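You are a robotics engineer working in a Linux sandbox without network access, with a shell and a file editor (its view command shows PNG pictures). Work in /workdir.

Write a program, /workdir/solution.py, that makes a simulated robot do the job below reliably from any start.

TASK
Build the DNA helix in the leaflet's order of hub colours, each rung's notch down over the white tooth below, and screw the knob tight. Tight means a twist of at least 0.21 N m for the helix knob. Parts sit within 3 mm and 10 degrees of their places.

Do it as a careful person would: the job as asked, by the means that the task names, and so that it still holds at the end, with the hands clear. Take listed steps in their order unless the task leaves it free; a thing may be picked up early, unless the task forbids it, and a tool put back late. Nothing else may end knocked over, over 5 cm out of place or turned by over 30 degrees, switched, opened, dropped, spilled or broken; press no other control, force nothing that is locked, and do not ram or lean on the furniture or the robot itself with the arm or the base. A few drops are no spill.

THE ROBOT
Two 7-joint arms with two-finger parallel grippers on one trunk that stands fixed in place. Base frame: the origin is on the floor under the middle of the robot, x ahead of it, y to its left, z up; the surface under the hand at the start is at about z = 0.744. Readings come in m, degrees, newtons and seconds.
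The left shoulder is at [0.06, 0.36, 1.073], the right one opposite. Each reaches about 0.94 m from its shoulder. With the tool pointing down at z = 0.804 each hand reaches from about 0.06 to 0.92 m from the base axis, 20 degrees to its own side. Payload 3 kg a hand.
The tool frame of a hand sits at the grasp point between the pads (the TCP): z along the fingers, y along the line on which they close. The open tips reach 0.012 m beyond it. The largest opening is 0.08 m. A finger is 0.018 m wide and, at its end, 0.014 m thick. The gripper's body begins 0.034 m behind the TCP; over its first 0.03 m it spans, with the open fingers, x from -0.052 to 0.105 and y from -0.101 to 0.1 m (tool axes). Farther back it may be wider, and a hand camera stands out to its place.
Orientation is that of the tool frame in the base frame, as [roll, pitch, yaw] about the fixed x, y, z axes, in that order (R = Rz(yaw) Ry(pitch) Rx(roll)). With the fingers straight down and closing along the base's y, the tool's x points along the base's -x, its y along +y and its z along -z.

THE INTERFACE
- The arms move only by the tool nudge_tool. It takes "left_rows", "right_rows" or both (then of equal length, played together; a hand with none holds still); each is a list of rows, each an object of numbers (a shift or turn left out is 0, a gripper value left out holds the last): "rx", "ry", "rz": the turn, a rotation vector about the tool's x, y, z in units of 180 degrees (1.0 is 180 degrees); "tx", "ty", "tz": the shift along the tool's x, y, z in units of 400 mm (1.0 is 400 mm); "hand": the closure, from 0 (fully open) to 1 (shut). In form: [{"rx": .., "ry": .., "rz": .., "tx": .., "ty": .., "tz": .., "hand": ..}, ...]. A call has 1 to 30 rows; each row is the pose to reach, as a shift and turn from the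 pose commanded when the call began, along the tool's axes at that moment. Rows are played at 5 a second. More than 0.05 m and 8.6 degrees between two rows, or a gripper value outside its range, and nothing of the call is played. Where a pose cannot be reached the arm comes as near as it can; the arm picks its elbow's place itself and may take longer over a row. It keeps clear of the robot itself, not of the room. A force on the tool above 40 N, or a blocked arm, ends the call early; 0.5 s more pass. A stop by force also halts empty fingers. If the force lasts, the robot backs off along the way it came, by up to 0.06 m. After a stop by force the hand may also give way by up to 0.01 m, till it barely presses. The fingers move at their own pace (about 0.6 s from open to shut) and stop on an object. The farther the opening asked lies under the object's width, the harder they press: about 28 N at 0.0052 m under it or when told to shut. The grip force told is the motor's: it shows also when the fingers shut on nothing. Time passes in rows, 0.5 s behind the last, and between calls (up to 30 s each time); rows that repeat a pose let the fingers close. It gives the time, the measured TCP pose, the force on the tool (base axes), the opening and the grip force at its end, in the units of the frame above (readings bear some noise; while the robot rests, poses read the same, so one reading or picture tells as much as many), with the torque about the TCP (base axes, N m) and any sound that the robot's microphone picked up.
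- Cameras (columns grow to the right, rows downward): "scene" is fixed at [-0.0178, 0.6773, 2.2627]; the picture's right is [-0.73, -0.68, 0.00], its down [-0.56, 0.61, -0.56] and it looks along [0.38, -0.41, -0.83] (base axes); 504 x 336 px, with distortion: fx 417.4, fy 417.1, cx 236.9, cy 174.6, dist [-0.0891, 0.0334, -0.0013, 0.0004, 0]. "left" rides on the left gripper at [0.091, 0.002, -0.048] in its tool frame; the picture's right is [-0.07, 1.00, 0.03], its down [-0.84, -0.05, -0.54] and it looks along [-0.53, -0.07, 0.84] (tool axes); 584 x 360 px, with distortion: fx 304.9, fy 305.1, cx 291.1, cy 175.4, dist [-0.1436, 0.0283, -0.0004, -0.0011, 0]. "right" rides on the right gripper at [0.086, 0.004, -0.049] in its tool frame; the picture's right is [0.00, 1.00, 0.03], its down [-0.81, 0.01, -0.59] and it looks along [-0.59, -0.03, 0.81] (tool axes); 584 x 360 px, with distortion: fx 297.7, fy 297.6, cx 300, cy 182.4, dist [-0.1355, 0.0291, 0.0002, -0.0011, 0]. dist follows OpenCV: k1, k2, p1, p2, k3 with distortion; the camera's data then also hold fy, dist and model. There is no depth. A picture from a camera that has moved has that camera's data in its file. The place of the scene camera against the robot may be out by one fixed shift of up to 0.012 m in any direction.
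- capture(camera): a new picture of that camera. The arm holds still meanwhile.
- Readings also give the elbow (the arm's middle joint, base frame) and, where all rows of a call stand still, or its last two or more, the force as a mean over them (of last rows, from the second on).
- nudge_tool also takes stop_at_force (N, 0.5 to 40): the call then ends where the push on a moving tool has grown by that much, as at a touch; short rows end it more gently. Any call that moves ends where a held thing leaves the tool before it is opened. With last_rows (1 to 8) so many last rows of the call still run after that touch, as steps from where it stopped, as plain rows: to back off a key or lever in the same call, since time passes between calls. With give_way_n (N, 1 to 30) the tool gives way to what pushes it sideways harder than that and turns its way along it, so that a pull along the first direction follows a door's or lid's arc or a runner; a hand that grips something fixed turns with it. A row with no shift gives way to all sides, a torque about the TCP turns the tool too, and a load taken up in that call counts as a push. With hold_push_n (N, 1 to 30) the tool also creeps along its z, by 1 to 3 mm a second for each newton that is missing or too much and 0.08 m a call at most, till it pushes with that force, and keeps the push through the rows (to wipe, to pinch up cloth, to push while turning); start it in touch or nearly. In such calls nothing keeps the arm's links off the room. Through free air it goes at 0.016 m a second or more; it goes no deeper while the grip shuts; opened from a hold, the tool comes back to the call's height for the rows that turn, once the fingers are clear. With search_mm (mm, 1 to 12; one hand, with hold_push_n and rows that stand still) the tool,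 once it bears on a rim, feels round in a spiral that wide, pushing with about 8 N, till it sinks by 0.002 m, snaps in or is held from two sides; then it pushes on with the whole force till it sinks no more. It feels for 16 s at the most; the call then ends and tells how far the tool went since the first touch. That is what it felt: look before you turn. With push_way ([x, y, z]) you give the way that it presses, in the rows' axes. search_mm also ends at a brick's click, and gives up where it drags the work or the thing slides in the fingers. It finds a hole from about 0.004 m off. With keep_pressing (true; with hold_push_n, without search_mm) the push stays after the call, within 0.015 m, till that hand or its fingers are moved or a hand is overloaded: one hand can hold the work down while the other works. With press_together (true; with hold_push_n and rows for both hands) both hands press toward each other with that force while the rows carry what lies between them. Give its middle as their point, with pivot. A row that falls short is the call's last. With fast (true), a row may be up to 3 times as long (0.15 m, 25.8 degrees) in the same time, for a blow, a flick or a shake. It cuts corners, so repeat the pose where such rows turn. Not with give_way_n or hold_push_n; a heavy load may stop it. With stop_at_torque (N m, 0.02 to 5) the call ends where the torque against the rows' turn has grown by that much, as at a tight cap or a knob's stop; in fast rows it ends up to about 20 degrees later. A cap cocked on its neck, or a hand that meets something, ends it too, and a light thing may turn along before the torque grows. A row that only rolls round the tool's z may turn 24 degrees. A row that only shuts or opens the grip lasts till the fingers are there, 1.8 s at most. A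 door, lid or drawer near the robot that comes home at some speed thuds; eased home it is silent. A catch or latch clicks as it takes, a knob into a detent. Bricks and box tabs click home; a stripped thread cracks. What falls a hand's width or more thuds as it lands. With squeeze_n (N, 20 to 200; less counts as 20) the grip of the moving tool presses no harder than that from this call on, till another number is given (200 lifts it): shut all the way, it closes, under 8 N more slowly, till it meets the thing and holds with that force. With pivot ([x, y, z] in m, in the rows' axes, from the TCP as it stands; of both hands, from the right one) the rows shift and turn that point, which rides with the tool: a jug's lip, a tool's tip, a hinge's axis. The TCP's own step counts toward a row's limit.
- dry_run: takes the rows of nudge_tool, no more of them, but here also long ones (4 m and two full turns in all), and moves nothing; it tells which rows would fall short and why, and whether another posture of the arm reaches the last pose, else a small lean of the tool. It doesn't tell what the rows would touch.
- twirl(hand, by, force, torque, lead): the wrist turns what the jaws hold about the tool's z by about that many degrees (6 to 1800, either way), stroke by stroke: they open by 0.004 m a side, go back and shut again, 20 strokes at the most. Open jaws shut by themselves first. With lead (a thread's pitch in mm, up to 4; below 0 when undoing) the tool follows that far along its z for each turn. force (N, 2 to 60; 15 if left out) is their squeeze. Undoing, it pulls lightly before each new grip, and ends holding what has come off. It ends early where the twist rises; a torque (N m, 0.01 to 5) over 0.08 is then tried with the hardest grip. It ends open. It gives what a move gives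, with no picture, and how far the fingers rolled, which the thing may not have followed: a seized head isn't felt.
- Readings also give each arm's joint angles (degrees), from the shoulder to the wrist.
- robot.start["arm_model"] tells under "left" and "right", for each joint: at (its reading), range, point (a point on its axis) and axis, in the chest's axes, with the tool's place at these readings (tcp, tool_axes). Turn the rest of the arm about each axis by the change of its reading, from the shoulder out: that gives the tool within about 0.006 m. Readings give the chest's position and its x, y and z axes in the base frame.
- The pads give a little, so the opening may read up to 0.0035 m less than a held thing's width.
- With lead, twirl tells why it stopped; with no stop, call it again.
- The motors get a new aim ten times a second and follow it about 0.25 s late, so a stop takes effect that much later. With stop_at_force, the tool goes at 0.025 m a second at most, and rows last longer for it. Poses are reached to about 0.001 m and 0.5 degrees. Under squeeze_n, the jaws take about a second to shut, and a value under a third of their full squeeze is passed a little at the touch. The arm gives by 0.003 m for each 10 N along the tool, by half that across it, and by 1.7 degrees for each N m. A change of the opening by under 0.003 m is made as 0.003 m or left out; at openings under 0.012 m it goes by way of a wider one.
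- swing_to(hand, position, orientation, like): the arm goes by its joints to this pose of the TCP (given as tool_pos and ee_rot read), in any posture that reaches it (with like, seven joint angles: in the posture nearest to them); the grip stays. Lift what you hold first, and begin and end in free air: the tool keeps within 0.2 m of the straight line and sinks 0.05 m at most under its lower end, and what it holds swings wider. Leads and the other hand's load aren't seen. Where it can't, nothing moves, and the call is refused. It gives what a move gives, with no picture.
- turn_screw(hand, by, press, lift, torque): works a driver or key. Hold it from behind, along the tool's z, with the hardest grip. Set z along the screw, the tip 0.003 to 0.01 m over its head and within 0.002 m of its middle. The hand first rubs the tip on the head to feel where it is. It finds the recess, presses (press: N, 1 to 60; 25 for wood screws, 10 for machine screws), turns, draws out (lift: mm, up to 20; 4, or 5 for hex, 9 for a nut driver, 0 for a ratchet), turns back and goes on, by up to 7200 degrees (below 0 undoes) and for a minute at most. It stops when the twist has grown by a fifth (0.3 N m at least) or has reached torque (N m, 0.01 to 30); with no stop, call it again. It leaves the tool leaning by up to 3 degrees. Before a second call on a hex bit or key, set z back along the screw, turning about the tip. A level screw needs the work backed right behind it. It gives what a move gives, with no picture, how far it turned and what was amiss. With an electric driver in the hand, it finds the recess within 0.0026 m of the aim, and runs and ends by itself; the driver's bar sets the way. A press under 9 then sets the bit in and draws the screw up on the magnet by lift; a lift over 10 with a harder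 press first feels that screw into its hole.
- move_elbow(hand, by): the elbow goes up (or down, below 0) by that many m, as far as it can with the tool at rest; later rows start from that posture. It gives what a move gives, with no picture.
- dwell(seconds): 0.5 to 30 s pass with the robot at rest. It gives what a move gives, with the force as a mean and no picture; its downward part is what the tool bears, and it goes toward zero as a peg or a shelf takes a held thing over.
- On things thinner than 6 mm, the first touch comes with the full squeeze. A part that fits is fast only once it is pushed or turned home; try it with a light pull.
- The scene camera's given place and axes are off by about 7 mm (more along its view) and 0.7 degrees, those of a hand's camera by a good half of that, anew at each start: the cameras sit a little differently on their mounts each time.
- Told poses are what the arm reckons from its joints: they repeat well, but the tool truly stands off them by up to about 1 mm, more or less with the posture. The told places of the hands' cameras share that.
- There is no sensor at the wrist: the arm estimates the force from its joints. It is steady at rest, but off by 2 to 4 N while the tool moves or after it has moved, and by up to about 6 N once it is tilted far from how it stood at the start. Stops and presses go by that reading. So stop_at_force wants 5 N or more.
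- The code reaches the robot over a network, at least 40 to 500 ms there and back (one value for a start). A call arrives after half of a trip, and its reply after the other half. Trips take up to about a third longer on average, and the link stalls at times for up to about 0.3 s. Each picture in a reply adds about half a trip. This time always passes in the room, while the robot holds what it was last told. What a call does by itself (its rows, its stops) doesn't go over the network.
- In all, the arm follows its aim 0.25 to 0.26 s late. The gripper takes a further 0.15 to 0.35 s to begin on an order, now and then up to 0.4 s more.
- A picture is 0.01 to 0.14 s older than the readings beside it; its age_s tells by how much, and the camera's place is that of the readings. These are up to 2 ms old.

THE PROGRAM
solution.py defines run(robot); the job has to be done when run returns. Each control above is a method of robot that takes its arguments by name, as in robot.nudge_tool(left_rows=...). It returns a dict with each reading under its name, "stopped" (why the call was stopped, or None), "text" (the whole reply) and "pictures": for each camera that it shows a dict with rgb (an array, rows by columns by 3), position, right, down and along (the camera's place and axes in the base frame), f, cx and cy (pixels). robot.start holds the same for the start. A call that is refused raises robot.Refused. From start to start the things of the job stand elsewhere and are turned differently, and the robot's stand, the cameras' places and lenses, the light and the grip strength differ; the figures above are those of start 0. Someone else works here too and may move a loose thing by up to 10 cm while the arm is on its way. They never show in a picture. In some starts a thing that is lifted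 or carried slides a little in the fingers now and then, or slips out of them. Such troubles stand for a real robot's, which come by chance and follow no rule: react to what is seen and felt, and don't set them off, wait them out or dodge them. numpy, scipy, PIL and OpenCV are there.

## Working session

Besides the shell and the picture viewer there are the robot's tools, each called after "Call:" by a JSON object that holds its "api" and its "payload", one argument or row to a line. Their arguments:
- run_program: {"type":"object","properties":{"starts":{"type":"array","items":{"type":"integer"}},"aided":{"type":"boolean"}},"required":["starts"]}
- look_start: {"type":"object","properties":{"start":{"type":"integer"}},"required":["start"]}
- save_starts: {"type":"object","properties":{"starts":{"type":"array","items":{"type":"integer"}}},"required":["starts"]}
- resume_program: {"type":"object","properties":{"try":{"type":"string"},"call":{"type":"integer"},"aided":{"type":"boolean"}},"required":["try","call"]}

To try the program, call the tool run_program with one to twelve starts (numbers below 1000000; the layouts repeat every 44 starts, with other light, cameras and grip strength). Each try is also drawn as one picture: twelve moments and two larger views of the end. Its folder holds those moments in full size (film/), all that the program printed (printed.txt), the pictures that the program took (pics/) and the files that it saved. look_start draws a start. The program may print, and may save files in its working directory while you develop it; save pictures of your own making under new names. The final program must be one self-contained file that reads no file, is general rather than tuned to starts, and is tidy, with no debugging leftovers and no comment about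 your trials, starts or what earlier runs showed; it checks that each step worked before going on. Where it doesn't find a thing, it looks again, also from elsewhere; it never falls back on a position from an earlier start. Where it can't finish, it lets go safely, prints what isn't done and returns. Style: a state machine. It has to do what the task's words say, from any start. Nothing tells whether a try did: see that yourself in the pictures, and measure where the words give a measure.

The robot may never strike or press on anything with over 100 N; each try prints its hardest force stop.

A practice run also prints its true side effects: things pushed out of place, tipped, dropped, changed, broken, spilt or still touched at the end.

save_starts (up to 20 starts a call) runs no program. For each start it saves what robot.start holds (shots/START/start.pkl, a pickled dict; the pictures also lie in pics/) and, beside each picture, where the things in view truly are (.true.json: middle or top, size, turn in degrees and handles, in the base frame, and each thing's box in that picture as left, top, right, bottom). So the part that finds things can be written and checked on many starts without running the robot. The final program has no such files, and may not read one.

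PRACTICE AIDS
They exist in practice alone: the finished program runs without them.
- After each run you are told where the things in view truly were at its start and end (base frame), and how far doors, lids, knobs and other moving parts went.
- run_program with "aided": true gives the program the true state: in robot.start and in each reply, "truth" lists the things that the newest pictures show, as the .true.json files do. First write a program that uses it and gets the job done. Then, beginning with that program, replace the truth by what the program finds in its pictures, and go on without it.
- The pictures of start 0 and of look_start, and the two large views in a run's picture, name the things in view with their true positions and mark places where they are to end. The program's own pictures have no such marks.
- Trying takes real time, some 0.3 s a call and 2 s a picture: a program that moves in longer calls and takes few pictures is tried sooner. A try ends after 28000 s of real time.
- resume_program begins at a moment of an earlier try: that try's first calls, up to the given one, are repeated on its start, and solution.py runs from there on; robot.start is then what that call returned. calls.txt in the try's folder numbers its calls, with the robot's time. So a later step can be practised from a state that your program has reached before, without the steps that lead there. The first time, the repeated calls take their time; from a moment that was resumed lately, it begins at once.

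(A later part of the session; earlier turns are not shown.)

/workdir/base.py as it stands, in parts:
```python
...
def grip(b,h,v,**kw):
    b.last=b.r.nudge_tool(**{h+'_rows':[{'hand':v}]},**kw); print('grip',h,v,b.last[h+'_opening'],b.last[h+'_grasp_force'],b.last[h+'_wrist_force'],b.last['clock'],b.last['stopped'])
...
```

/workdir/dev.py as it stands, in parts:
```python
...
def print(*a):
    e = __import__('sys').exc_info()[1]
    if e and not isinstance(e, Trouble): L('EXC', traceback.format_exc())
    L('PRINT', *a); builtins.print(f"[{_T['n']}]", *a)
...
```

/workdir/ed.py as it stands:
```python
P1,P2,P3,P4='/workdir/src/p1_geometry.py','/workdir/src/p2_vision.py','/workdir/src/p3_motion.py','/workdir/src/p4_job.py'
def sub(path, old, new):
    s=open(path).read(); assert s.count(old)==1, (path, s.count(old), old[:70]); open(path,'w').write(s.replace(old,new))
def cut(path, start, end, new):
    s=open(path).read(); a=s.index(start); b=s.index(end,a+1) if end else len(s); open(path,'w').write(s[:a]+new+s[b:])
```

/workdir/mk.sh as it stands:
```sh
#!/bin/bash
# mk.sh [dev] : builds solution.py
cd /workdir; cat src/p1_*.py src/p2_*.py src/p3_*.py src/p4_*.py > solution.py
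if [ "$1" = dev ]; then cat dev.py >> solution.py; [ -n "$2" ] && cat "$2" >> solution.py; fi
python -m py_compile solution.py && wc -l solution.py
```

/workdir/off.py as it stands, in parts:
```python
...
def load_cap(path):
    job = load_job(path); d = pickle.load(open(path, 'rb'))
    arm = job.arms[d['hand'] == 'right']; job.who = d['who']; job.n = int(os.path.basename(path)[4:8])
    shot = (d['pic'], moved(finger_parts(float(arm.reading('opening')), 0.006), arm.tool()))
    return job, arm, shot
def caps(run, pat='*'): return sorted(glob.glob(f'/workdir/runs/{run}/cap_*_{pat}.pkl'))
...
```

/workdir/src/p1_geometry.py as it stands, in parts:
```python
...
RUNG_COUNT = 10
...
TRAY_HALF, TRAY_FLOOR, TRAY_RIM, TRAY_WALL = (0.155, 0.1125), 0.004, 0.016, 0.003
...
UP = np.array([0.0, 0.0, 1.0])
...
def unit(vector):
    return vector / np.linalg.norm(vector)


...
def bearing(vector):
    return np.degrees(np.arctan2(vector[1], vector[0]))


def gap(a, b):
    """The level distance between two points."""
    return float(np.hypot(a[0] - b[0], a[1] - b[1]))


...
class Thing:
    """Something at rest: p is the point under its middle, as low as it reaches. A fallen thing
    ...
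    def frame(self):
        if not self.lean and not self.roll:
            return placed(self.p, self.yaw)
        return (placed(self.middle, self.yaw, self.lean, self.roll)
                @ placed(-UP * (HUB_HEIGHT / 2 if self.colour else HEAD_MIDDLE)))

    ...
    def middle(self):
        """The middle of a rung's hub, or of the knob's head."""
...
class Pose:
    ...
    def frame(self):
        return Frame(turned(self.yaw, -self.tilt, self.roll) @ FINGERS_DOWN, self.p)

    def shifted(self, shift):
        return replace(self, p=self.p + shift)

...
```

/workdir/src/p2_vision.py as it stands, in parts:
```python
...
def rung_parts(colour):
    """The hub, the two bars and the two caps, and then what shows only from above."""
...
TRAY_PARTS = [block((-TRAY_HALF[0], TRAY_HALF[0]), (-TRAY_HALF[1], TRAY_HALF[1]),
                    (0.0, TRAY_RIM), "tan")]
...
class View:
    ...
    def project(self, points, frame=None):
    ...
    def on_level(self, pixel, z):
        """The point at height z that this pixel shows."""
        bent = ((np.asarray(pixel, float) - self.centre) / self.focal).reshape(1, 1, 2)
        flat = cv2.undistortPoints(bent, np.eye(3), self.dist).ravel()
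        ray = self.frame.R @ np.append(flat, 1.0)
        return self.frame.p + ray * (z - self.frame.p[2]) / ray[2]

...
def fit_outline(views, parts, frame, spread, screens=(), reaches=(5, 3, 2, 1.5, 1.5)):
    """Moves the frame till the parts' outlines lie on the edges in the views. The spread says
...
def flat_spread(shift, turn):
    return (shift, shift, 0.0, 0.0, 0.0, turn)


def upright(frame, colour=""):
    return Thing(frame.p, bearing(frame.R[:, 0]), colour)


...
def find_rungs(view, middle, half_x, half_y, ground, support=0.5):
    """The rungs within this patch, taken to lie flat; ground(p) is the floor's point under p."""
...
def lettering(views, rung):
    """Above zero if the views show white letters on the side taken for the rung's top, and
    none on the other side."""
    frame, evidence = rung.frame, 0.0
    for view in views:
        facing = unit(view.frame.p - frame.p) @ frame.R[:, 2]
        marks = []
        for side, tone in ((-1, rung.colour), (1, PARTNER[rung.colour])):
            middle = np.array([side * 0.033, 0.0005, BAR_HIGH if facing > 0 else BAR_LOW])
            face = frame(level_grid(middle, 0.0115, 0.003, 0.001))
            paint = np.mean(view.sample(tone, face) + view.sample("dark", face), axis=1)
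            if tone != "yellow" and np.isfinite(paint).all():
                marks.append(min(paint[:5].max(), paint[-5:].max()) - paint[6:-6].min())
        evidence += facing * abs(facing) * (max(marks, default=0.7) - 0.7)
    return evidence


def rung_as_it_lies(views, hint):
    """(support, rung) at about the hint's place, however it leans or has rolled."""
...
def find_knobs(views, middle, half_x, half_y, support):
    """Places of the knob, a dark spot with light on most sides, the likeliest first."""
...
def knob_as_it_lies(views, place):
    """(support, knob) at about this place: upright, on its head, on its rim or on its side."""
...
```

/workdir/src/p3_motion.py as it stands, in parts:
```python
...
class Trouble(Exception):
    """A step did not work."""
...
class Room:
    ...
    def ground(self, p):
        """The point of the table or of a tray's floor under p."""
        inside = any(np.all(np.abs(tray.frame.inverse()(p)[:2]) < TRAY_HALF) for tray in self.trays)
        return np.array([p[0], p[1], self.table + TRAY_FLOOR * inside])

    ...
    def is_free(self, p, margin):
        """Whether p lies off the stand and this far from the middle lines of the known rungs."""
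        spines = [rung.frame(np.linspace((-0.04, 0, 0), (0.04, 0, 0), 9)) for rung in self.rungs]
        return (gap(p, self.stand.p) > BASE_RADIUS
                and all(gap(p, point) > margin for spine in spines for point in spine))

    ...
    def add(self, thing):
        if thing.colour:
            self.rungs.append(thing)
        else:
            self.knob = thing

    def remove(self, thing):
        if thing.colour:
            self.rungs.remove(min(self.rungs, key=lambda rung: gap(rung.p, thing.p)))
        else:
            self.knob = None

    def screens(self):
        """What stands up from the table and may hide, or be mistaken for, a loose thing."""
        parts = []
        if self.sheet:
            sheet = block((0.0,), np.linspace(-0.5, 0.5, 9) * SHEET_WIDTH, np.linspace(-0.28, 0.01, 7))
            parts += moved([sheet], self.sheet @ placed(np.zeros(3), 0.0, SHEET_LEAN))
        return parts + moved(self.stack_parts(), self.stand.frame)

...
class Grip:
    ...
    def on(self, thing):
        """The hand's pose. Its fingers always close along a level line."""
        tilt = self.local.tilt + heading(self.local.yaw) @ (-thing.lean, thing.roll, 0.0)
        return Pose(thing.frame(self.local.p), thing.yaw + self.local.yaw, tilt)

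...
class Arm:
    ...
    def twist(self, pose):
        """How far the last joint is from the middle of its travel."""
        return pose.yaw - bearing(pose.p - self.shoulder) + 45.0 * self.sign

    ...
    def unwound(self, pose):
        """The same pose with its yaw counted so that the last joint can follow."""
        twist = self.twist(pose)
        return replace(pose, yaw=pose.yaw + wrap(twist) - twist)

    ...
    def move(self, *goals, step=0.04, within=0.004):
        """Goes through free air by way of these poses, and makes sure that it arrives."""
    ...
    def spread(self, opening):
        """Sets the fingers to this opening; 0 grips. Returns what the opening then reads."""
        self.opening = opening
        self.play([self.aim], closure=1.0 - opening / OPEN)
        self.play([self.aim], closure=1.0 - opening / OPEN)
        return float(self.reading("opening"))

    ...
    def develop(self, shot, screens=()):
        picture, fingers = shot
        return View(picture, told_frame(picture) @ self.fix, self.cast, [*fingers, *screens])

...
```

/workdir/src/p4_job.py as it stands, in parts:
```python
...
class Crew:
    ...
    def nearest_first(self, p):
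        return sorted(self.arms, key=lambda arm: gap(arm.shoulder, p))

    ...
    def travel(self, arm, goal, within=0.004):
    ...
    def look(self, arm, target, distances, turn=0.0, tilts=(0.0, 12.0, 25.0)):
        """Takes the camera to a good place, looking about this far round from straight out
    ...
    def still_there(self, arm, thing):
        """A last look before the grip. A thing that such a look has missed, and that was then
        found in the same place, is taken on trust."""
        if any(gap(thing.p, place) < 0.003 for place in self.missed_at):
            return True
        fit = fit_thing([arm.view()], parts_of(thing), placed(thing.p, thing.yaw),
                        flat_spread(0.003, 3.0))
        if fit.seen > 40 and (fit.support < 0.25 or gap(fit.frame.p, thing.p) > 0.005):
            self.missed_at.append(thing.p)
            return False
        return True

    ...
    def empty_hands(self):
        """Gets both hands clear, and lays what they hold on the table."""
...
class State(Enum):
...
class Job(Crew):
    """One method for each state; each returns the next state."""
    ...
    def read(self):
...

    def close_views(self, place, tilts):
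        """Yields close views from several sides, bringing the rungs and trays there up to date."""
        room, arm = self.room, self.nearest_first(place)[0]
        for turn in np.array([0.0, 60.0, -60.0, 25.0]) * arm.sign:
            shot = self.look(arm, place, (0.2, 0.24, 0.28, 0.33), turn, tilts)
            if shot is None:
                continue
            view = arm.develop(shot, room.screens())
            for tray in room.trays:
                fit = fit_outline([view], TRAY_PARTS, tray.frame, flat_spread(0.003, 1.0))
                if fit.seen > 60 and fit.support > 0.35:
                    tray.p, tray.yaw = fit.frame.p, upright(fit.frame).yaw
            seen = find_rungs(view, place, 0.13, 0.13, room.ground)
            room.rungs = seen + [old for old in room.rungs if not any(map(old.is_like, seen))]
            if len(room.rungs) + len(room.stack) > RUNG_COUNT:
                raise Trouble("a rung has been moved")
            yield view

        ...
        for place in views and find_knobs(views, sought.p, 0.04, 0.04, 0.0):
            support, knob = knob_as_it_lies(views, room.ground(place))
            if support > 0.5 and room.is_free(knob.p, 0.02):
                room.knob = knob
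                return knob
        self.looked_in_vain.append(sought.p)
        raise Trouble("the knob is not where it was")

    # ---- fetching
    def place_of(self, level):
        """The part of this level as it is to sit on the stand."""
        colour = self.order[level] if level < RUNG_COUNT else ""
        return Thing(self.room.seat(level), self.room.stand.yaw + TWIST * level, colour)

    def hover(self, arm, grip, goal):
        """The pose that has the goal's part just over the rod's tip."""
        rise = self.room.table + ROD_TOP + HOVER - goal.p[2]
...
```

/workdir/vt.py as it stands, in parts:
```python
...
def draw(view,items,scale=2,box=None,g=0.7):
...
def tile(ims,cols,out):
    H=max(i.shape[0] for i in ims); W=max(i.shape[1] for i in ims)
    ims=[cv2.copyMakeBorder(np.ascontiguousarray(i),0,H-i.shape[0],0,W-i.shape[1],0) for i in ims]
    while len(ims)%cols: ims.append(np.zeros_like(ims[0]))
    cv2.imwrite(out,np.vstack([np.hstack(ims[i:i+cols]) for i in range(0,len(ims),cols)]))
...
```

Call:
{"api": "resume_program", "payload": {
  "try": "030_start12",
  "call": 279,
  "aided": true
}}

```text
start 12: the program ran to its end; ended at 1209 s after 305 calls; force stops 0; side effects: none; picture: runs/031_start12/film.png
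truly, at the start (base frame, m): helix stand middle [0.736, -0.063, 0.829], turned -90.0 degrees; helix rung middle [0.84, -0.234, 0.747], turned -51.0 degrees; helix rung middle [0.712, 0.096, 0.747], turned -96.0 degrees; helix rung middle [0.619, 0.247, 0.747], turned 78.0 degrees; helix rung middle [0.775, 0.149, 0.747], turned 81.0 degrees; helix rung middle [0.766, -0.245, 0.747], turned 103.0 degrees; helix rung middle [0.72, 0.266, 0.747], turned 133.0 degrees; helix rung middle [0.74, -0.393, 0.747], turned 64.0 degrees; helix rung middle [0.824, -0.366, 0.747], turned 102.0 degrees; helix rung middle [0.707, -0.263, 0.747], turned 113.0 degrees; helix rung middle [0.633, 0.088, 0.747], turned -92.0 degrees; helix knob middle [0.901, -0.437, 0.748], turned -47.0 degrees; right rung tray middle [0.789, -0.322, 0.742], turned -78.0 degrees; left rung tray middle [0.696, 0.18, 0.742], turned -79.0 degrees
truly, at the end (base frame, m): helix stand middle [0.736, -0.063, 0.829], turned -90.0 degrees; helix rung middle [0.734, -0.239, 0.747], turned -70.0 degrees; helix rung middle [0.712, 0.096, 0.747], turned -96.0 degrees; helix rung middle [0.619, 0.247, 0.747], turned 78.0 degrees; helix rung middle [0.775, 0.149, 0.747], turned 81.0 degrees; helix rung middle [0.766, -0.245, 0.747], turned 104.0 degrees; helix rung middle [0.736, -0.063, 0.769], turned -90.0 degrees; helix rung middle [0.74, -0.393, 0.747], turned 64.0 degrees; helix rung middle [0.824, -0.366, 0.747], turned 102.0 degrees; helix rung middle [0.736, -0.064, 0.784], turned -54.0 degrees; helix rung middle [0.633, 0.088, 0.747], turned -92.0 degrees; helix knob middle [0.901, -0.436, 0.748], turned -47.0 degrees; left rung tray middle [0.696, 0.18, 0.742], turned -79.0 degrees; helix leaflet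 middle [1.003, -0.065, 0.866], turned -84.0 degrees; right rung tray middle [0.789, -0.322, 0.742], turned -78.0 degrees
[340] FETCH: the right arm was stopped: stopped in row 5 (right hand): the held thing left the tool; the commanded pose is now the measured one
[479] FETCH: the red rung did not come into the hand
calls 584 clock 1208.0
```

```bash
cd /workdir && cat > ev.sh <<'EOF'
#!/bin/bash
grep -E "PRINT|lies|righting|DROP|\] pick|close|ODD|UNTANGLE|EXC" runs/$1/log.txt | sed -E 's/ [0-9]+s\]/]/; s/  +/ /g; s/, /,/g' | awk -F'[][]' -v a=${2:-0} -v b=${3:-99999} '$2>=a && $2<=b' | cut -c1-140 | head -${4:-50}
EOF
chmod +x ev.sh; ./ev.sh 031_start12
```

```text
[292] lies 4 0.73 [0.4589 0.0868 0.7463] -85 -4.5 -177.2 letters 1.58
[292] close red [0.4589 0.0868 0.7373] -85.2 -4 -177 true [0.459,0.086,0.742] yaw -85.0 tilt 171 z [0.726,0.758]
[292] righting ('left',27,-60,-90,array([ 0.0528,-0.0212,-0.0007]))
[304] pick True left w 0.008 tilt -150.19601481256007 op 0.024 cost 0.0 true [0.462,0.087,0.792] yaw -89.0 tilt 171 z [0.777,0.807]
[328] lies 4 0.77 [ 0.5567 -0.0657 0.7419] 131 0.1 0.9 letters 3.72
[328] close red [ 0.5567 -0.0657 0.7343] 130.6 0 0 true [0.557,-0.066,0.743] yaw 131.0 tilt 0 z [0.734,0.753]
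[340] PRINT FETCH: the right arm was stopped: stopped in row 5 (right hand): the held thing left the tool; the commanded pose is now the mea
[361] ODD helix rung [0.729,-0.244,0.755] yaw -61.0 tilt 38 z [0.735,0.775]
[374] lies 4 0.74 [ 0.5592 -0.0671 0.7417] 129 0.1 2.3 letters 3.83
[374] close red [ 0.5592 -0.0671 0.7343] 129.1 0 0 true [0.559,-0.067,0.743] yaw 129.0 tilt 0 z [0.734,0.753]
[385] pick True right w 0.0114 tilt 0.0 op 0.028 cost 0.0 true [0.559,-0.067,0.794] yaw 129.0 tilt 0 z [0.784,0.803]
[405] lies 4 0.78 [0.499 0.0859 0.742 ] 43 0.1 2.6 letters 4.1
[405] close red [0.499 0.0859 0.7343] 43.1 0 0 true [0.498,0.086,0.743] yaw 43.0 tilt 0 z [0.734,0.753]
[416] pick True left w 0.0114 tilt 27.0 op 0.026 cost 0.0 true [0.498,0.085,0.794] yaw 44.0 tilt 0 z [0.784,0.803]
[474] lies 4 0.55 [ 0.7281 -0.2445 0.7534] -61 -2.4 -32.2 letters 0.03
[474] close red [ 0.7281 -0.2445 0.7385] -61.1 -2 -32 true [0.729,-0.244,0.755] yaw -61.0 tilt 38 z [0.735,0.775]
[474] righting ('right',-15,17,0,array([-0.0515,-0.0196,0.0162]))
[479] pick False right w 0.008 tilt 17.246571855269508 op 0.024 cost 0.0 true [0.729,-0.244,0.755] yaw -61.0 tilt 38 z [0.735,0.775]
[479] PRINT FETCH: the red rung did not come into the hand
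[498] ODD helix rung [0.729,-0.244,0.755] yaw -61.0 tilt 38 z [0.735,0.775]
[510] lies 4 0.64 [ 0.7076 -0.2626 0.7461] 114 0.5 -4.3 letters 4.5
[510] close red [ 0.7076 -0.2626 0.7383] 114.3 0 0 true [0.707,-0.263,0.747] yaw 115.0 tilt 0 z [0.738,0.757]
[521] pick True right w 0.008 tilt 0.0 op 0.024 cost 2.2 true [0.706,-0.263,0.798] yaw 117.0 tilt 0 z [0.788,0.807]
[542] lies 4 0.74 [ 0.551 -0.0681 0.7422] 35 0.4 -1.0 letters 4.18
[542] close red [ 0.551 -0.0681 0.7343] 35.4 0 0 true [0.551,-0.068,0.743] yaw 36.0 tilt 0 z [0.734,0.753]
[558] pick True left w 0.0114 tilt 27.0 op 0.026 cost 0.0 true [0.551,-0.069,0.794] yaw 36.0 tilt 0 z [0.784,0.803]
```

```bash
cd /workdir && cat > tmp/v5.py <<'EOF'
exec(open('/workdir/off.py').read())
run,n=sys.argv[1],int(sys.argv[2])
fs=[f for f in caps(run) if int(os.path.basename(f)[4:8])<=n][-4:]
L=[load_cap(f) for f in fs]; views=[a.develop(s,j.room.screens()) for j,a,s in L]; job=L[-1][0]
c=views[0].on_level(views[0].centre,job.room.table); t=min([t for t in job.truth if t['name']=='helix rung'],key=lambda t:gap(t['centre'],c)-.03*bool(t['tilt']))
hint=min(job.room.rungs,key=lambda r:gap(r.p,t['centre'])); s,g=rung_as_it_lies(views,hint); print(s,g,t['centre'],t['yaw'],t['tilt'])
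ims=[]
for v in views:
    u=v.project(g.middle); print(round(lettering([v],g),2),round(unit(v.frame.p-g.p)@g.frame.R[:,2],2))
    ims.append(draw(v,[(g.frame,rung_parts(g.colour)[:5],())],2,(max(u[0]-110,0),max(u[1]-100,0),u[0]+110,u[1]+100)))
tile(ims,2,'/workdir/tmp/odd2.png')
EOF
python tmp/v5.py 031_start12 474
```

```text
0.5525876460767947 Thing(p=array([ 0.7281, -0.2445,  0.7385]), yaw=np.float64(-61.13526292955651), colour='red', lean=np.float64(-2.431901342942328), roll=np.float64(-32.24657185526951)) [0.729, -0.244, 0.755] -61.0 38
-0.02 0.24
0.14 0.53
-0.03 0.31
-0.06 0.33
```

View /workdir/tmp/odd2.png

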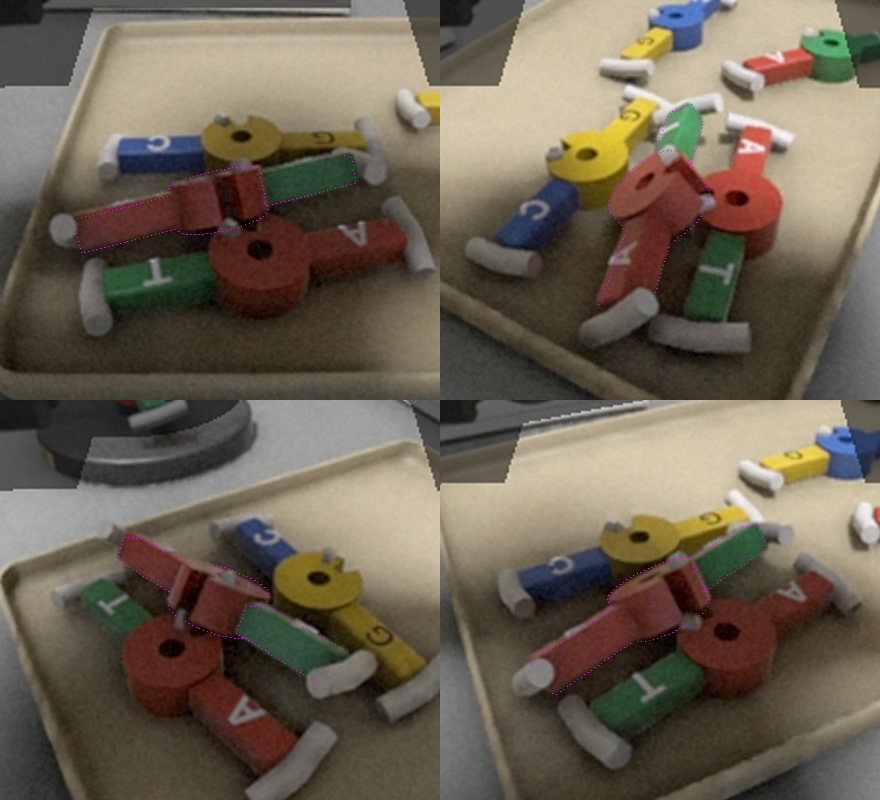

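```bash
cd /workdir && cat > tmp/e.py <<'EOF'
import sys; sys.path.insert(0,'/workdir')
from ed import *
cut(P4,'    def close_views(','    # ---- fetching','''    def close_views(self, place, turns, tilts):
        """Yields the nearer hand's views of the place from these sides."""
        arm = self.nearest_first(place)[0]
        for turn in turns:
            shot = self.look(arm, place, (0.2, 0.24, 0.28, 0.33), turn * arm.sign, tilts)
            if shot:
                yield arm.develop(shot, self.room.screens())

    def look_down(self, place):
        """A steep, close view, which brings the rungs and trays there up to date."""
        room = self.room
        view = next(self.close_views(place, (0.0, 60.0, -60.0), (-8.0, 5.0, 18.0)), None)
        if view is None:
            raise Trouble(f"no camera gets a view of {place.round(3)}")
        for tray in room.trays:
            fit = fit_outline([view], TRAY_PARTS, tray.frame, flat_spread(0.003, 1.0))
            if fit.seen > 60 and fit.support > 0.35:
                tray.p, tray.yaw = fit.frame.p, upright(fit.frame).yaw
        seen = find_rungs(view, place, 0.13, 0.13, room.ground)
        room.rungs = seen + [old for old in room.rungs if not any(map(old.is_like, seen))]
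        if len(room.rungs) + len(room.stack) > RUNG_COUNT:
            raise Trouble("a rung has been moved")
        return view

    def look_round(self, place):
        return list(self.close_views(place, (-65.0, 0.0, 65.0), (22.0, 12.0, 0.0)))

    def look_at_rung(self, sought):
        """The rung as a close look finds it. One view will do if it plainly lies flat, face up."""
        room, view = self.room, self.look_down(sought.p)
        listed = min((rung for rung in room.rungs if rung.colour == sought.colour),
                     key=lambda rung: gap(rung.p, sought.p))
        plain = listed is not sought and not sought.roll and gap(listed.p, sought.p) < 0.01
        if plain and not self.wary and lettering([view], listed) > 0:
            return listed
        support, rung = rung_as_it_lies([view, *self.look_round(sought.p)], listed)
        if support < 0.4:
            self.looked_in_vain.append(sought.p)
            raise Trouble(f"the {sought.name} is not where it was")
        flat = Thing(room.ground(rung.p), rung.yaw, rung.colour)
        if abs(rung.roll) < 15.0 and abs(rung.lean) < 3.0 and rung.middle[2] < flat.middle[2] + 0.002:
            rung = flat
        room.remove(listed)
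        room.add(rung)
        return rung

    def look_at_knob(self, sought):
        """The knob as a close look finds it."""
        room, views = self.room, self.look_round(sought.p)
        self.look_down(sought.p)
        for place in views and find_knobs(views, sought.p, 0.04, 0.04, 0.0):
            support, knob = knob_as_it_lies(views, room.ground(place))
            if support > 0.5 and room.is_free(knob.p, 0.02):
                room.knob = knob
                return knob
        self.looked_in_vain.append(sought.p)
        raise Trouble("the knob is not where it was")

''')
sub(P2,'evidence += facing * abs(facing) * (max(marks, default=0.7) - 0.7)','evidence += (facing - np.clip(facing, -0.3, 0.3)) * (max(marks, default=0.6) - 0.6)')
sub(P4,'''        """A last look before the grip. A thing that such a look has missed, and that was then
        found in the same place, is taken on trust."""
        if any(''','''        """A last look before the grip. It cannot judge a rung that lies askew, nor a thing that
        it has missed before and that was then found in the same place."""
        if thing.roll or any(''')
EOF
python tmp/e.py
cat > tmp/x5.py <<'EOF'
def _go(job):
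    R = job.room
    def rim(across):
        t = min(R.trays, key=lambda t: gap(t.p, job.placer.shoulder))
        edge = min((t.frame((0.02, s * TRAY_HALF[1], 0)) for s in (-1, 1)), key=lambda p: p[0])
        out = unit((edge - t.p) * (1, 1, 0))
        return (edge + out * 0.03, bearing(out)) if across else (edge + out * 0.008, bearing(out) + 100)
    def on_rung():
        r = min(R.rungs, key=lambda r: gap(r.p, job.placer.shoulder)); return r.frame((0.025, 0.02, 0)), r.yaw + 60
    def on_base():
        out = unit((job.placer.shoulder - R.stand.p) * (1, 1, 0)); return R.stand.p + out * 0.085, bearing(out) + 30
    drops = STAGES(rim, on_rung, on_base)
    def fling(self):
        arm = self.placer
        if not drops: self.empty_hands(); return State.DONE
        p, yaw = drops.pop(0)()
        pose = max((arm.unwound(arm.grip.on(Thing(np.array([p[0], p[1], R.table + 0.028]), yaw + k))) for k in (0, 180)), key=lambda q: -abs(arm.twist(q)))
        self.travel(arm, pose.shifted(UP * .04)); arm.move(pose, step=.01)
        arm.spread(0.04); arm.view(); L('DROP'); self.patience = 22
        return State.RECOVER
    Job.align = fling
    job.run(State.FETCH)
STAGES = lambda rim, on_rung, on_base: [lambda: rim(True), lambda: rim(False), on_rung, on_base]
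EOF
ls runs/031_start12/st_*fetch*; python res.py 031_start12 $(ls runs/031_start12/st_*fetch* | tail -1 | sed -E 's/.*st_0*([0-9]+)_.*/\1/') fetch tmp/x5.py
```

```text
runs/031_start12/st_0279_fetch.pkl
runs/031_start12/st_0312_fetch.pkl
runs/031_start12/st_0361_fetch.pkl
runs/031_start12/st_0391_fetch.pkl
runs/031_start12/st_0460_fetch.pkl
runs/031_start12/st_0498_fetch.pkl
runs/031_start12/st_0527_fetch.pkl
2427 solution.py
031_start12 527
```

Call:
{"api": "resume_program", "payload": {
  "try": "031_start12",
  "call": 527,
  "aided": true
}}

```text
start 12: the program ran to its end; ended at 2466 s after 657 calls; force stops 0; side effects: none; picture: runs/032_start12/film.png
truly, at the start (base frame, m): helix stand middle [0.736, -0.063, 0.829], turned -90.0 degrees; helix rung middle [0.84, -0.234, 0.747], turned -51.0 degrees; helix rung middle [0.712, 0.096, 0.747], turned -96.0 degrees; helix rung middle [0.619, 0.247, 0.747], turned 78.0 degrees; helix rung middle [0.775, 0.149, 0.747], turned 81.0 degrees; helix rung middle [0.766, -0.245, 0.747], turned 103.0 degrees; helix rung middle [0.72, 0.266, 0.747], turned 133.0 degrees; helix rung middle [0.74, -0.393, 0.747], turned 64.0 degrees; helix rung middle [0.824, -0.366, 0.747], turned 102.0 degrees; helix rung middle [0.707, -0.263, 0.747], turned 113.0 degrees; helix rung middle [0.633, 0.088, 0.747], turned -92.0 degrees; helix knob middle [0.901, -0.437, 0.748], turned -47.0 degrees; right rung tray middle [0.789, -0.322, 0.742], turned -78.0 degrees; left rung tray middle [0.696, 0.18, 0.742], turned -79.0 degrees
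truly, at the end (base frame, m): helix stand middle [0.736, -0.063, 0.829], turned -90.0 degrees; helix rung middle [0.553, -0.071, 0.743], turned 34.0 degrees; helix rung middle [0.712, 0.096, 0.747], turned -96.0 degrees; helix rung middle [0.619, 0.247, 0.747], turned 78.0 degrees; helix rung middle [0.775, 0.149, 0.747], turned 81.0 degrees; helix rung middle [0.766, -0.245, 0.747], turned 104.0 degrees; helix rung middle [0.736, -0.058, 0.928], turned -45.0 degrees; helix rung middle [0.74, -0.393, 0.747], turned 64.0 degrees; helix rung middle [0.824, -0.366, 0.747], turned 102.0 degrees; helix rung middle [0.603, 0.275, 0.762], turned -41.0 degrees; helix rung middle [0.633, 0.088, 0.747], turned -92.0 degrees; helix knob middle [0.901, -0.436, 0.748], turned -47.0 degrees; left rung tray middle [0.696, 0.18, 0.742], turned -79.0 degrees; right rung tray middle [0.789, -0.322, 0.742], turned -78.0 degrees
[544] FETCH: the red rung is not where it was
[672] FETCH: the red rung did not come into the hand
[802] FETCH: the left arm was stopped: stopped in row 22 (left hand): the held thing left the tool; the commanded pose is now the measured one
[969] FETCH: the red rung is not where it was
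calls 1184 clock 2465.6
```

```bash
cd /workdir && ./ev.sh 032_start12 0 99999 90 | grep -v "\] close" | head -56
```

```text
[544] lies 4 0.0 [ 0.5346 -0.058 0.7418] 26 -25.0 120.0 letters 0.25
[544] PRINT FETCH: the red rung is not where it was
[561] ODD helix rung [0.729,-0.244,0.755] yaw -61.0 tilt 38 z [0.735,0.775]
[561] ODD helix rung [0.735,-0.057,0.928] yaw -84.0 tilt 42 z [0.881,0.975]
[575] lies 4 0.6 [ 0.7074 -0.2626 0.7461] 114 -0.1 -1.4 letters 3.26
[586] pick True right w 0.008 tilt 0.0 op 0.024 cost 2.2 true [0.706,-0.263,0.794] yaw 117.0 tilt 5 z [0.779,0.808]
[608] lies 4 0.7 [ 0.5518 -0.0673 0.7417] 37 -0.0 -3.0 letters 3.05
[622] pick True left w 0.0114 tilt 27.0 op 0.026 cost 0.0 true [0.552,-0.067,0.794] yaw 37.0 tilt 0 z [0.784,0.803]
[628] DROP
[647] ODD helix rung [0.735,-0.057,0.928] yaw -84.0 tilt 42 z [0.881,0.975]
[647] ODD helix rung [0.551,0.177,0.752] yaw -13.0 tilt 12 z [0.73,0.774]
[661] lies 4 0.51 [0.5517 0.1785 0.7516] -12 -11.5 117.3 letters 0.42
[661] righting ('left',-62,35,20,array([0.0531,0.0224,0.0139]))
[672] pick False left w 0.008 tilt 55.29463324746712 op 0.024 cost 0.0 true [0.551,0.177,0.752] yaw -13.0 tilt 12 z [0.73,0.774]
[672] PRINT FETCH: the red rung did not come into the hand
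[689] ODD helix rung [0.735,-0.057,0.928] yaw -84.0 tilt 42 z [0.881,0.975]
[689] ODD helix rung [0.551,0.177,0.752] yaw -13.0 tilt 12 z [0.73,0.774]
[702] lies 4 0.64 [0.5515 0.1771 0.7512] -13 -11.6 15.2 letters 2.49
[714] pick True right w 0.0114 tilt 0.0 op 0.028 cost 0.0 true [0.551,0.175,0.803] yaw -13.0 tilt 11 z [0.782,0.823]
[736] lies 4 0.74 [ 0.5524 -0.0703 0.7417] 33 0.1 -2.6 letters 3.19
[750] pick True left w 0.0114 tilt 27.0 op 0.026 cost 0.0 true [0.553,-0.07,0.793] yaw 33.0 tilt 0 z [0.784,0.803]
[758] DROP
[777] ODD helix rung [0.735,-0.057,0.928] yaw -84.0 tilt 42 z [0.881,0.975]
[777] ODD helix rung [0.542,0.177,0.742] yaw -99.0 tilt 171 z [0.726,0.758]
[791] lies 4 0.75 [0.543 0.1774 0.7448] -99 -4.5 -171.4 letters 1.06
[791] righting ('left',20,-61,-90,array([ 0.0529,-0.0211,-0.0008]))
[801] pick True left w 0.008 tilt -151.44559072086497 op 0.024 cost 0.0 true [0.545,0.178,0.792] yaw -103.0 tilt 172 z [0.778,0.807]
[802] PRINT FETCH: the left arm was stopped: stopped in row 22 (left hand): the held thing left the tool; the commanded pose is now the meas
[822] ODD helix rung [0.735,-0.057,0.928] yaw -84.0 tilt 42 z [0.881,0.975]
[822] ODD helix rung [0.425,0.064,0.742] yaw 52.0 tilt 171 z [0.726,0.758]
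[835] lies 4 0.72 [0.4266 0.0641 0.7456] 51 -3.8 -163.4 letters 0.67
[835] righting ('right',36,-57,-70,array([ 0.0526,-0.0225,0.0009]))
[849] pick True right w 0.008 tilt -127.38091104382875 op 0.024 cost 0.0 true [0.426,0.064,0.791] yaw 51.0 tilt 171 z [0.775,0.807]
[870] lies 4 0.7 [ 0.5615 -0.0611 0.7417] 142 -0.1 2.5 letters 2.83
[883] pick True right w 0.0114 tilt 0.0 op 0.028 cost 0.0 true [0.561,-0.061,0.793] yaw 142.0 tilt 0 z [0.784,0.803]
[905] lies 4 0.74 [0.4984 0.0854 0.7417] 43 -0.4 1.4 letters 3.43
[916] pick True left w 0.0114 tilt 27.0 op 0.026 cost 0.0 true [0.498,0.085,0.793] yaw 43.0 tilt 0 z [0.783,0.802]
[923] DROP
[944] ODD helix rung [0.735,-0.057,0.928] yaw -84.0 tilt 42 z [0.881,0.975]
[944] ODD helix rung [0.603,0.275,0.762] yaw -41.0 tilt 11 z [0.744,0.78]
[956] ODD helix rung [0.735,-0.057,0.928] yaw -84.0 tilt 42 z [0.881,0.975]
[956] ODD helix rung [0.603,0.275,0.762] yaw -41.0 tilt 11 z [0.744,0.78]
[969] lies 4 0.3 [0.6056 0.2771 0.7637] -44 -2.4 118.5 letters 0.51
[969] PRINT FETCH: the red rung is not where it was
[986] ODD helix rung [0.735,-0.057,0.928] yaw -84.0 tilt 42 z [0.881,0.975]
[986] ODD helix rung [0.603,0.275,0.762] yaw -41.0 tilt 11 z [0.744,0.78]
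[999] lies 4 0.73 [ 0.7331 -0.2418 0.746 ] -69 0.4 0.7 letters 3.64
[1011] pick True right w 0.008 tilt 0.0 op 0.024 cost 2.2 true [0.731,-0.243,0.797] yaw -68.0 tilt 0 z [0.787,0.806]
[1033] lies 4 0.72 [ 0.5543 -0.0723 0.7419] 36 0.1 -3.8 letters 3.17
[1045] pick True left w 0.0114 tilt 27.0 op 0.026 cost 0.0 true [0.555,-0.072,0.794] yaw 36.0 tilt 0 z [0.784,0.803]
[1051] DROP
[1070] ODD helix rung [0.66,-0.022,0.753] yaw 9.0 tilt 12 z [0.73,0.775]
[1070] ODD helix rung [0.735,-0.057,0.928] yaw -84.0 tilt 42 z [0.881,0.975]
[1070] ODD helix rung [0.603,0.275,0.762] yaw -41.0 tilt 11 z [0.744,0.78]
[1082] ODD helix rung [0.66,-0.022,0.753] yaw 9.0 tilt 12 z [0.73,0.775]
[1082] ODD helix rung [0.735,-0.057,0.928] yaw -84.0 tilt 42 z [0.881,0.975]
```

```bash
cd /workdir; ./ev.sh 032_start12 1083 99999 60 | grep -vE "\] close|0.928\]" | head -14; python tmp/v5.py 032_start12 661; cp tmp/odd2.png tmp/odd3.png; python tmp/v5.py 032_start12 969; python -c "
import cv2,numpy as np
a,b=cv2.imread('tmp/odd3.png'),cv2.imread('tmp/odd2.png'); h=min(len(a),len(b)); cv2.imwrite('tmp/odd4.png',cv2.resize(np.hstack([a[:h],b[:h]]),None,fx=.8,fy=.8,interpolation=cv2.INTER_AREA))"
```

```text
[1094] ODD helix rung [0.66,-0.022,0.753] yaw 9.0 tilt 12 z [0.73,0.775]
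[1094] ODD helix rung [0.603,0.275,0.762] yaw -41.0 tilt 11 z [0.744,0.78]
[1129] lies 4 0.64 [ 0.6602 -0.0222 0.7512] 9 -12.0 -2.9 letters 3.13
[1139] pick True right w 0.0114 tilt 0.0 op 0.028 cost 0.0 true [0.66,-0.022,0.803] yaw 9.0 tilt 12 z [0.781,0.824]
[1161] lies 4 0.73 [ 0.5164 -0.1138 0.7419] 29 0.2 -2.2 letters 3.57
[1175] pick True left w 0.0114 tilt 27.0 op 0.026 cost 0.0 true [0.517,-0.113,0.793] yaw 30.0 tilt 0 z [0.783,0.803]
0.5081723625557206 Thing(p=array([0.5517, 0.1785, 0.7339]), yaw=np.float64(-12.232197097898386), colour='red', lean=np.float64(-11.49536953379045), roll=np.float64(117.29463324746712)) [0.551, 0.177, 0.752] -13.0 12
0.09 -0.54
0.23 -0.96
0.1 -0.53
0.0 0.19
0.2981651376146789 Thing(p=array([0.6056, 0.2771, 0.7461]), yaw=np.float64(-43.51801802857433), colour='red', lean=np.float64(-2.3878057896411087), roll=np.float64(118.47644853202587)) [0.603, 0.275, 0.762] -41.0 11
0.0 -0.33
0.16 -0.69
0.0 -0.09
0.35 0.35
```

View /workdir/tmp/odd4.png

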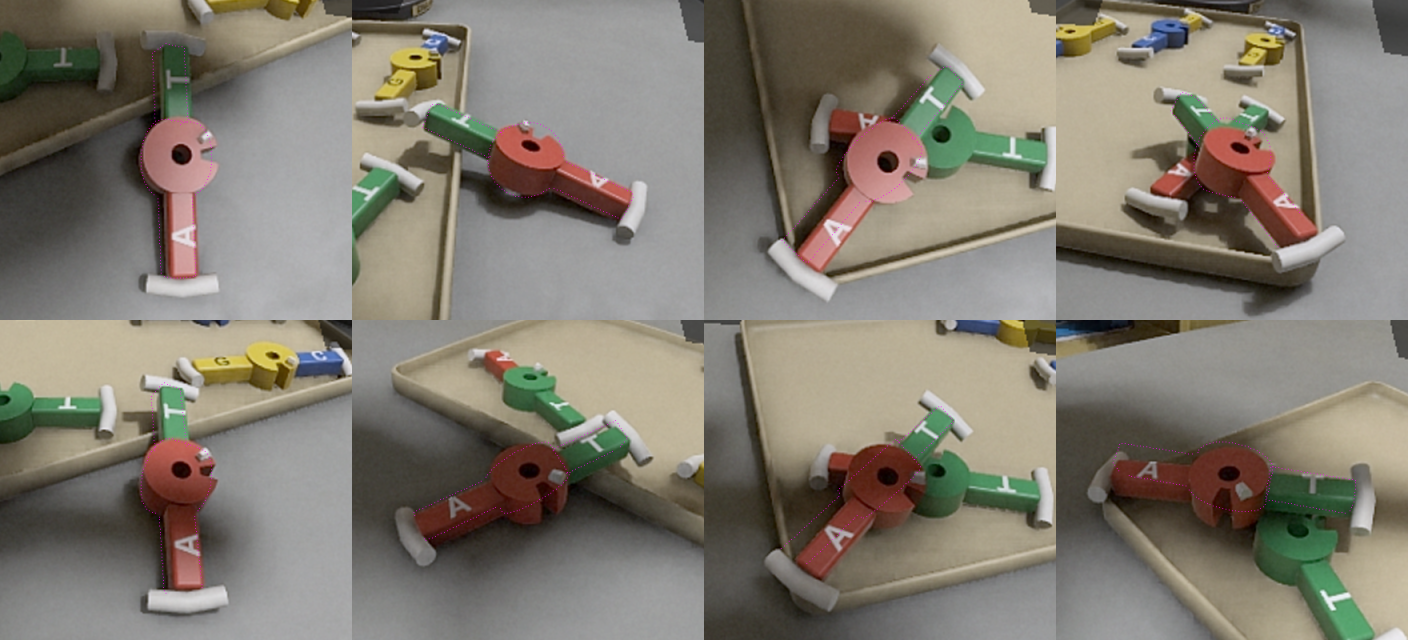

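```bash
cd /workdir && ls && wc -l src/*.py && cat mk.sh && cat ed.py
```

```text
__pycache__
base.py
dev.py
e1.py
ed.py
ev.sh
lg.py
lp.sh
mk.sh
mont.py
off.py
pics
res.py
runs
sh.sh
shots
sj.sh
solution.py
src
start0
summ.py
tmp
tools.py
up.py
vt.py
   188 src/p1_geometry.py
   636 src/p2_vision.py
   497 src/p3_motion.py
   945 src/p4_job.py
  2266 total
#!/bin/bash
# mk.sh [dev] : builds solution.py
cd /workdir; cat src/p1_*.py src/p2_*.py src/p3_*.py src/p4_*.py > solution.py
if [ "$1" = dev ]; then cat dev.py >> solution.py; [ -n "$2" ] && cat "$2" >> solution.py; fi
python -m py_compile solution.py && wc -l solution.py
P1,P2,P3,P4='/workdir/src/p1_geometry.py','/workdir/src/p2_vision.py','/workdir/src/p3_motion.py','/workdir/src/p4_job.py'
def sub(path, old, new):
    s=open(path).read(); assert s.count(old)==1, (path, s.count(old), old[:70]); open(path,'w').write(s.replace(old,new))
def cut(path, start, end, new):
    s=open(path).read(); a=s.index(start); b=s.index(end,a+1) if end else len(s); open(path,'w').write(s[:a]+new+s[b:])
```

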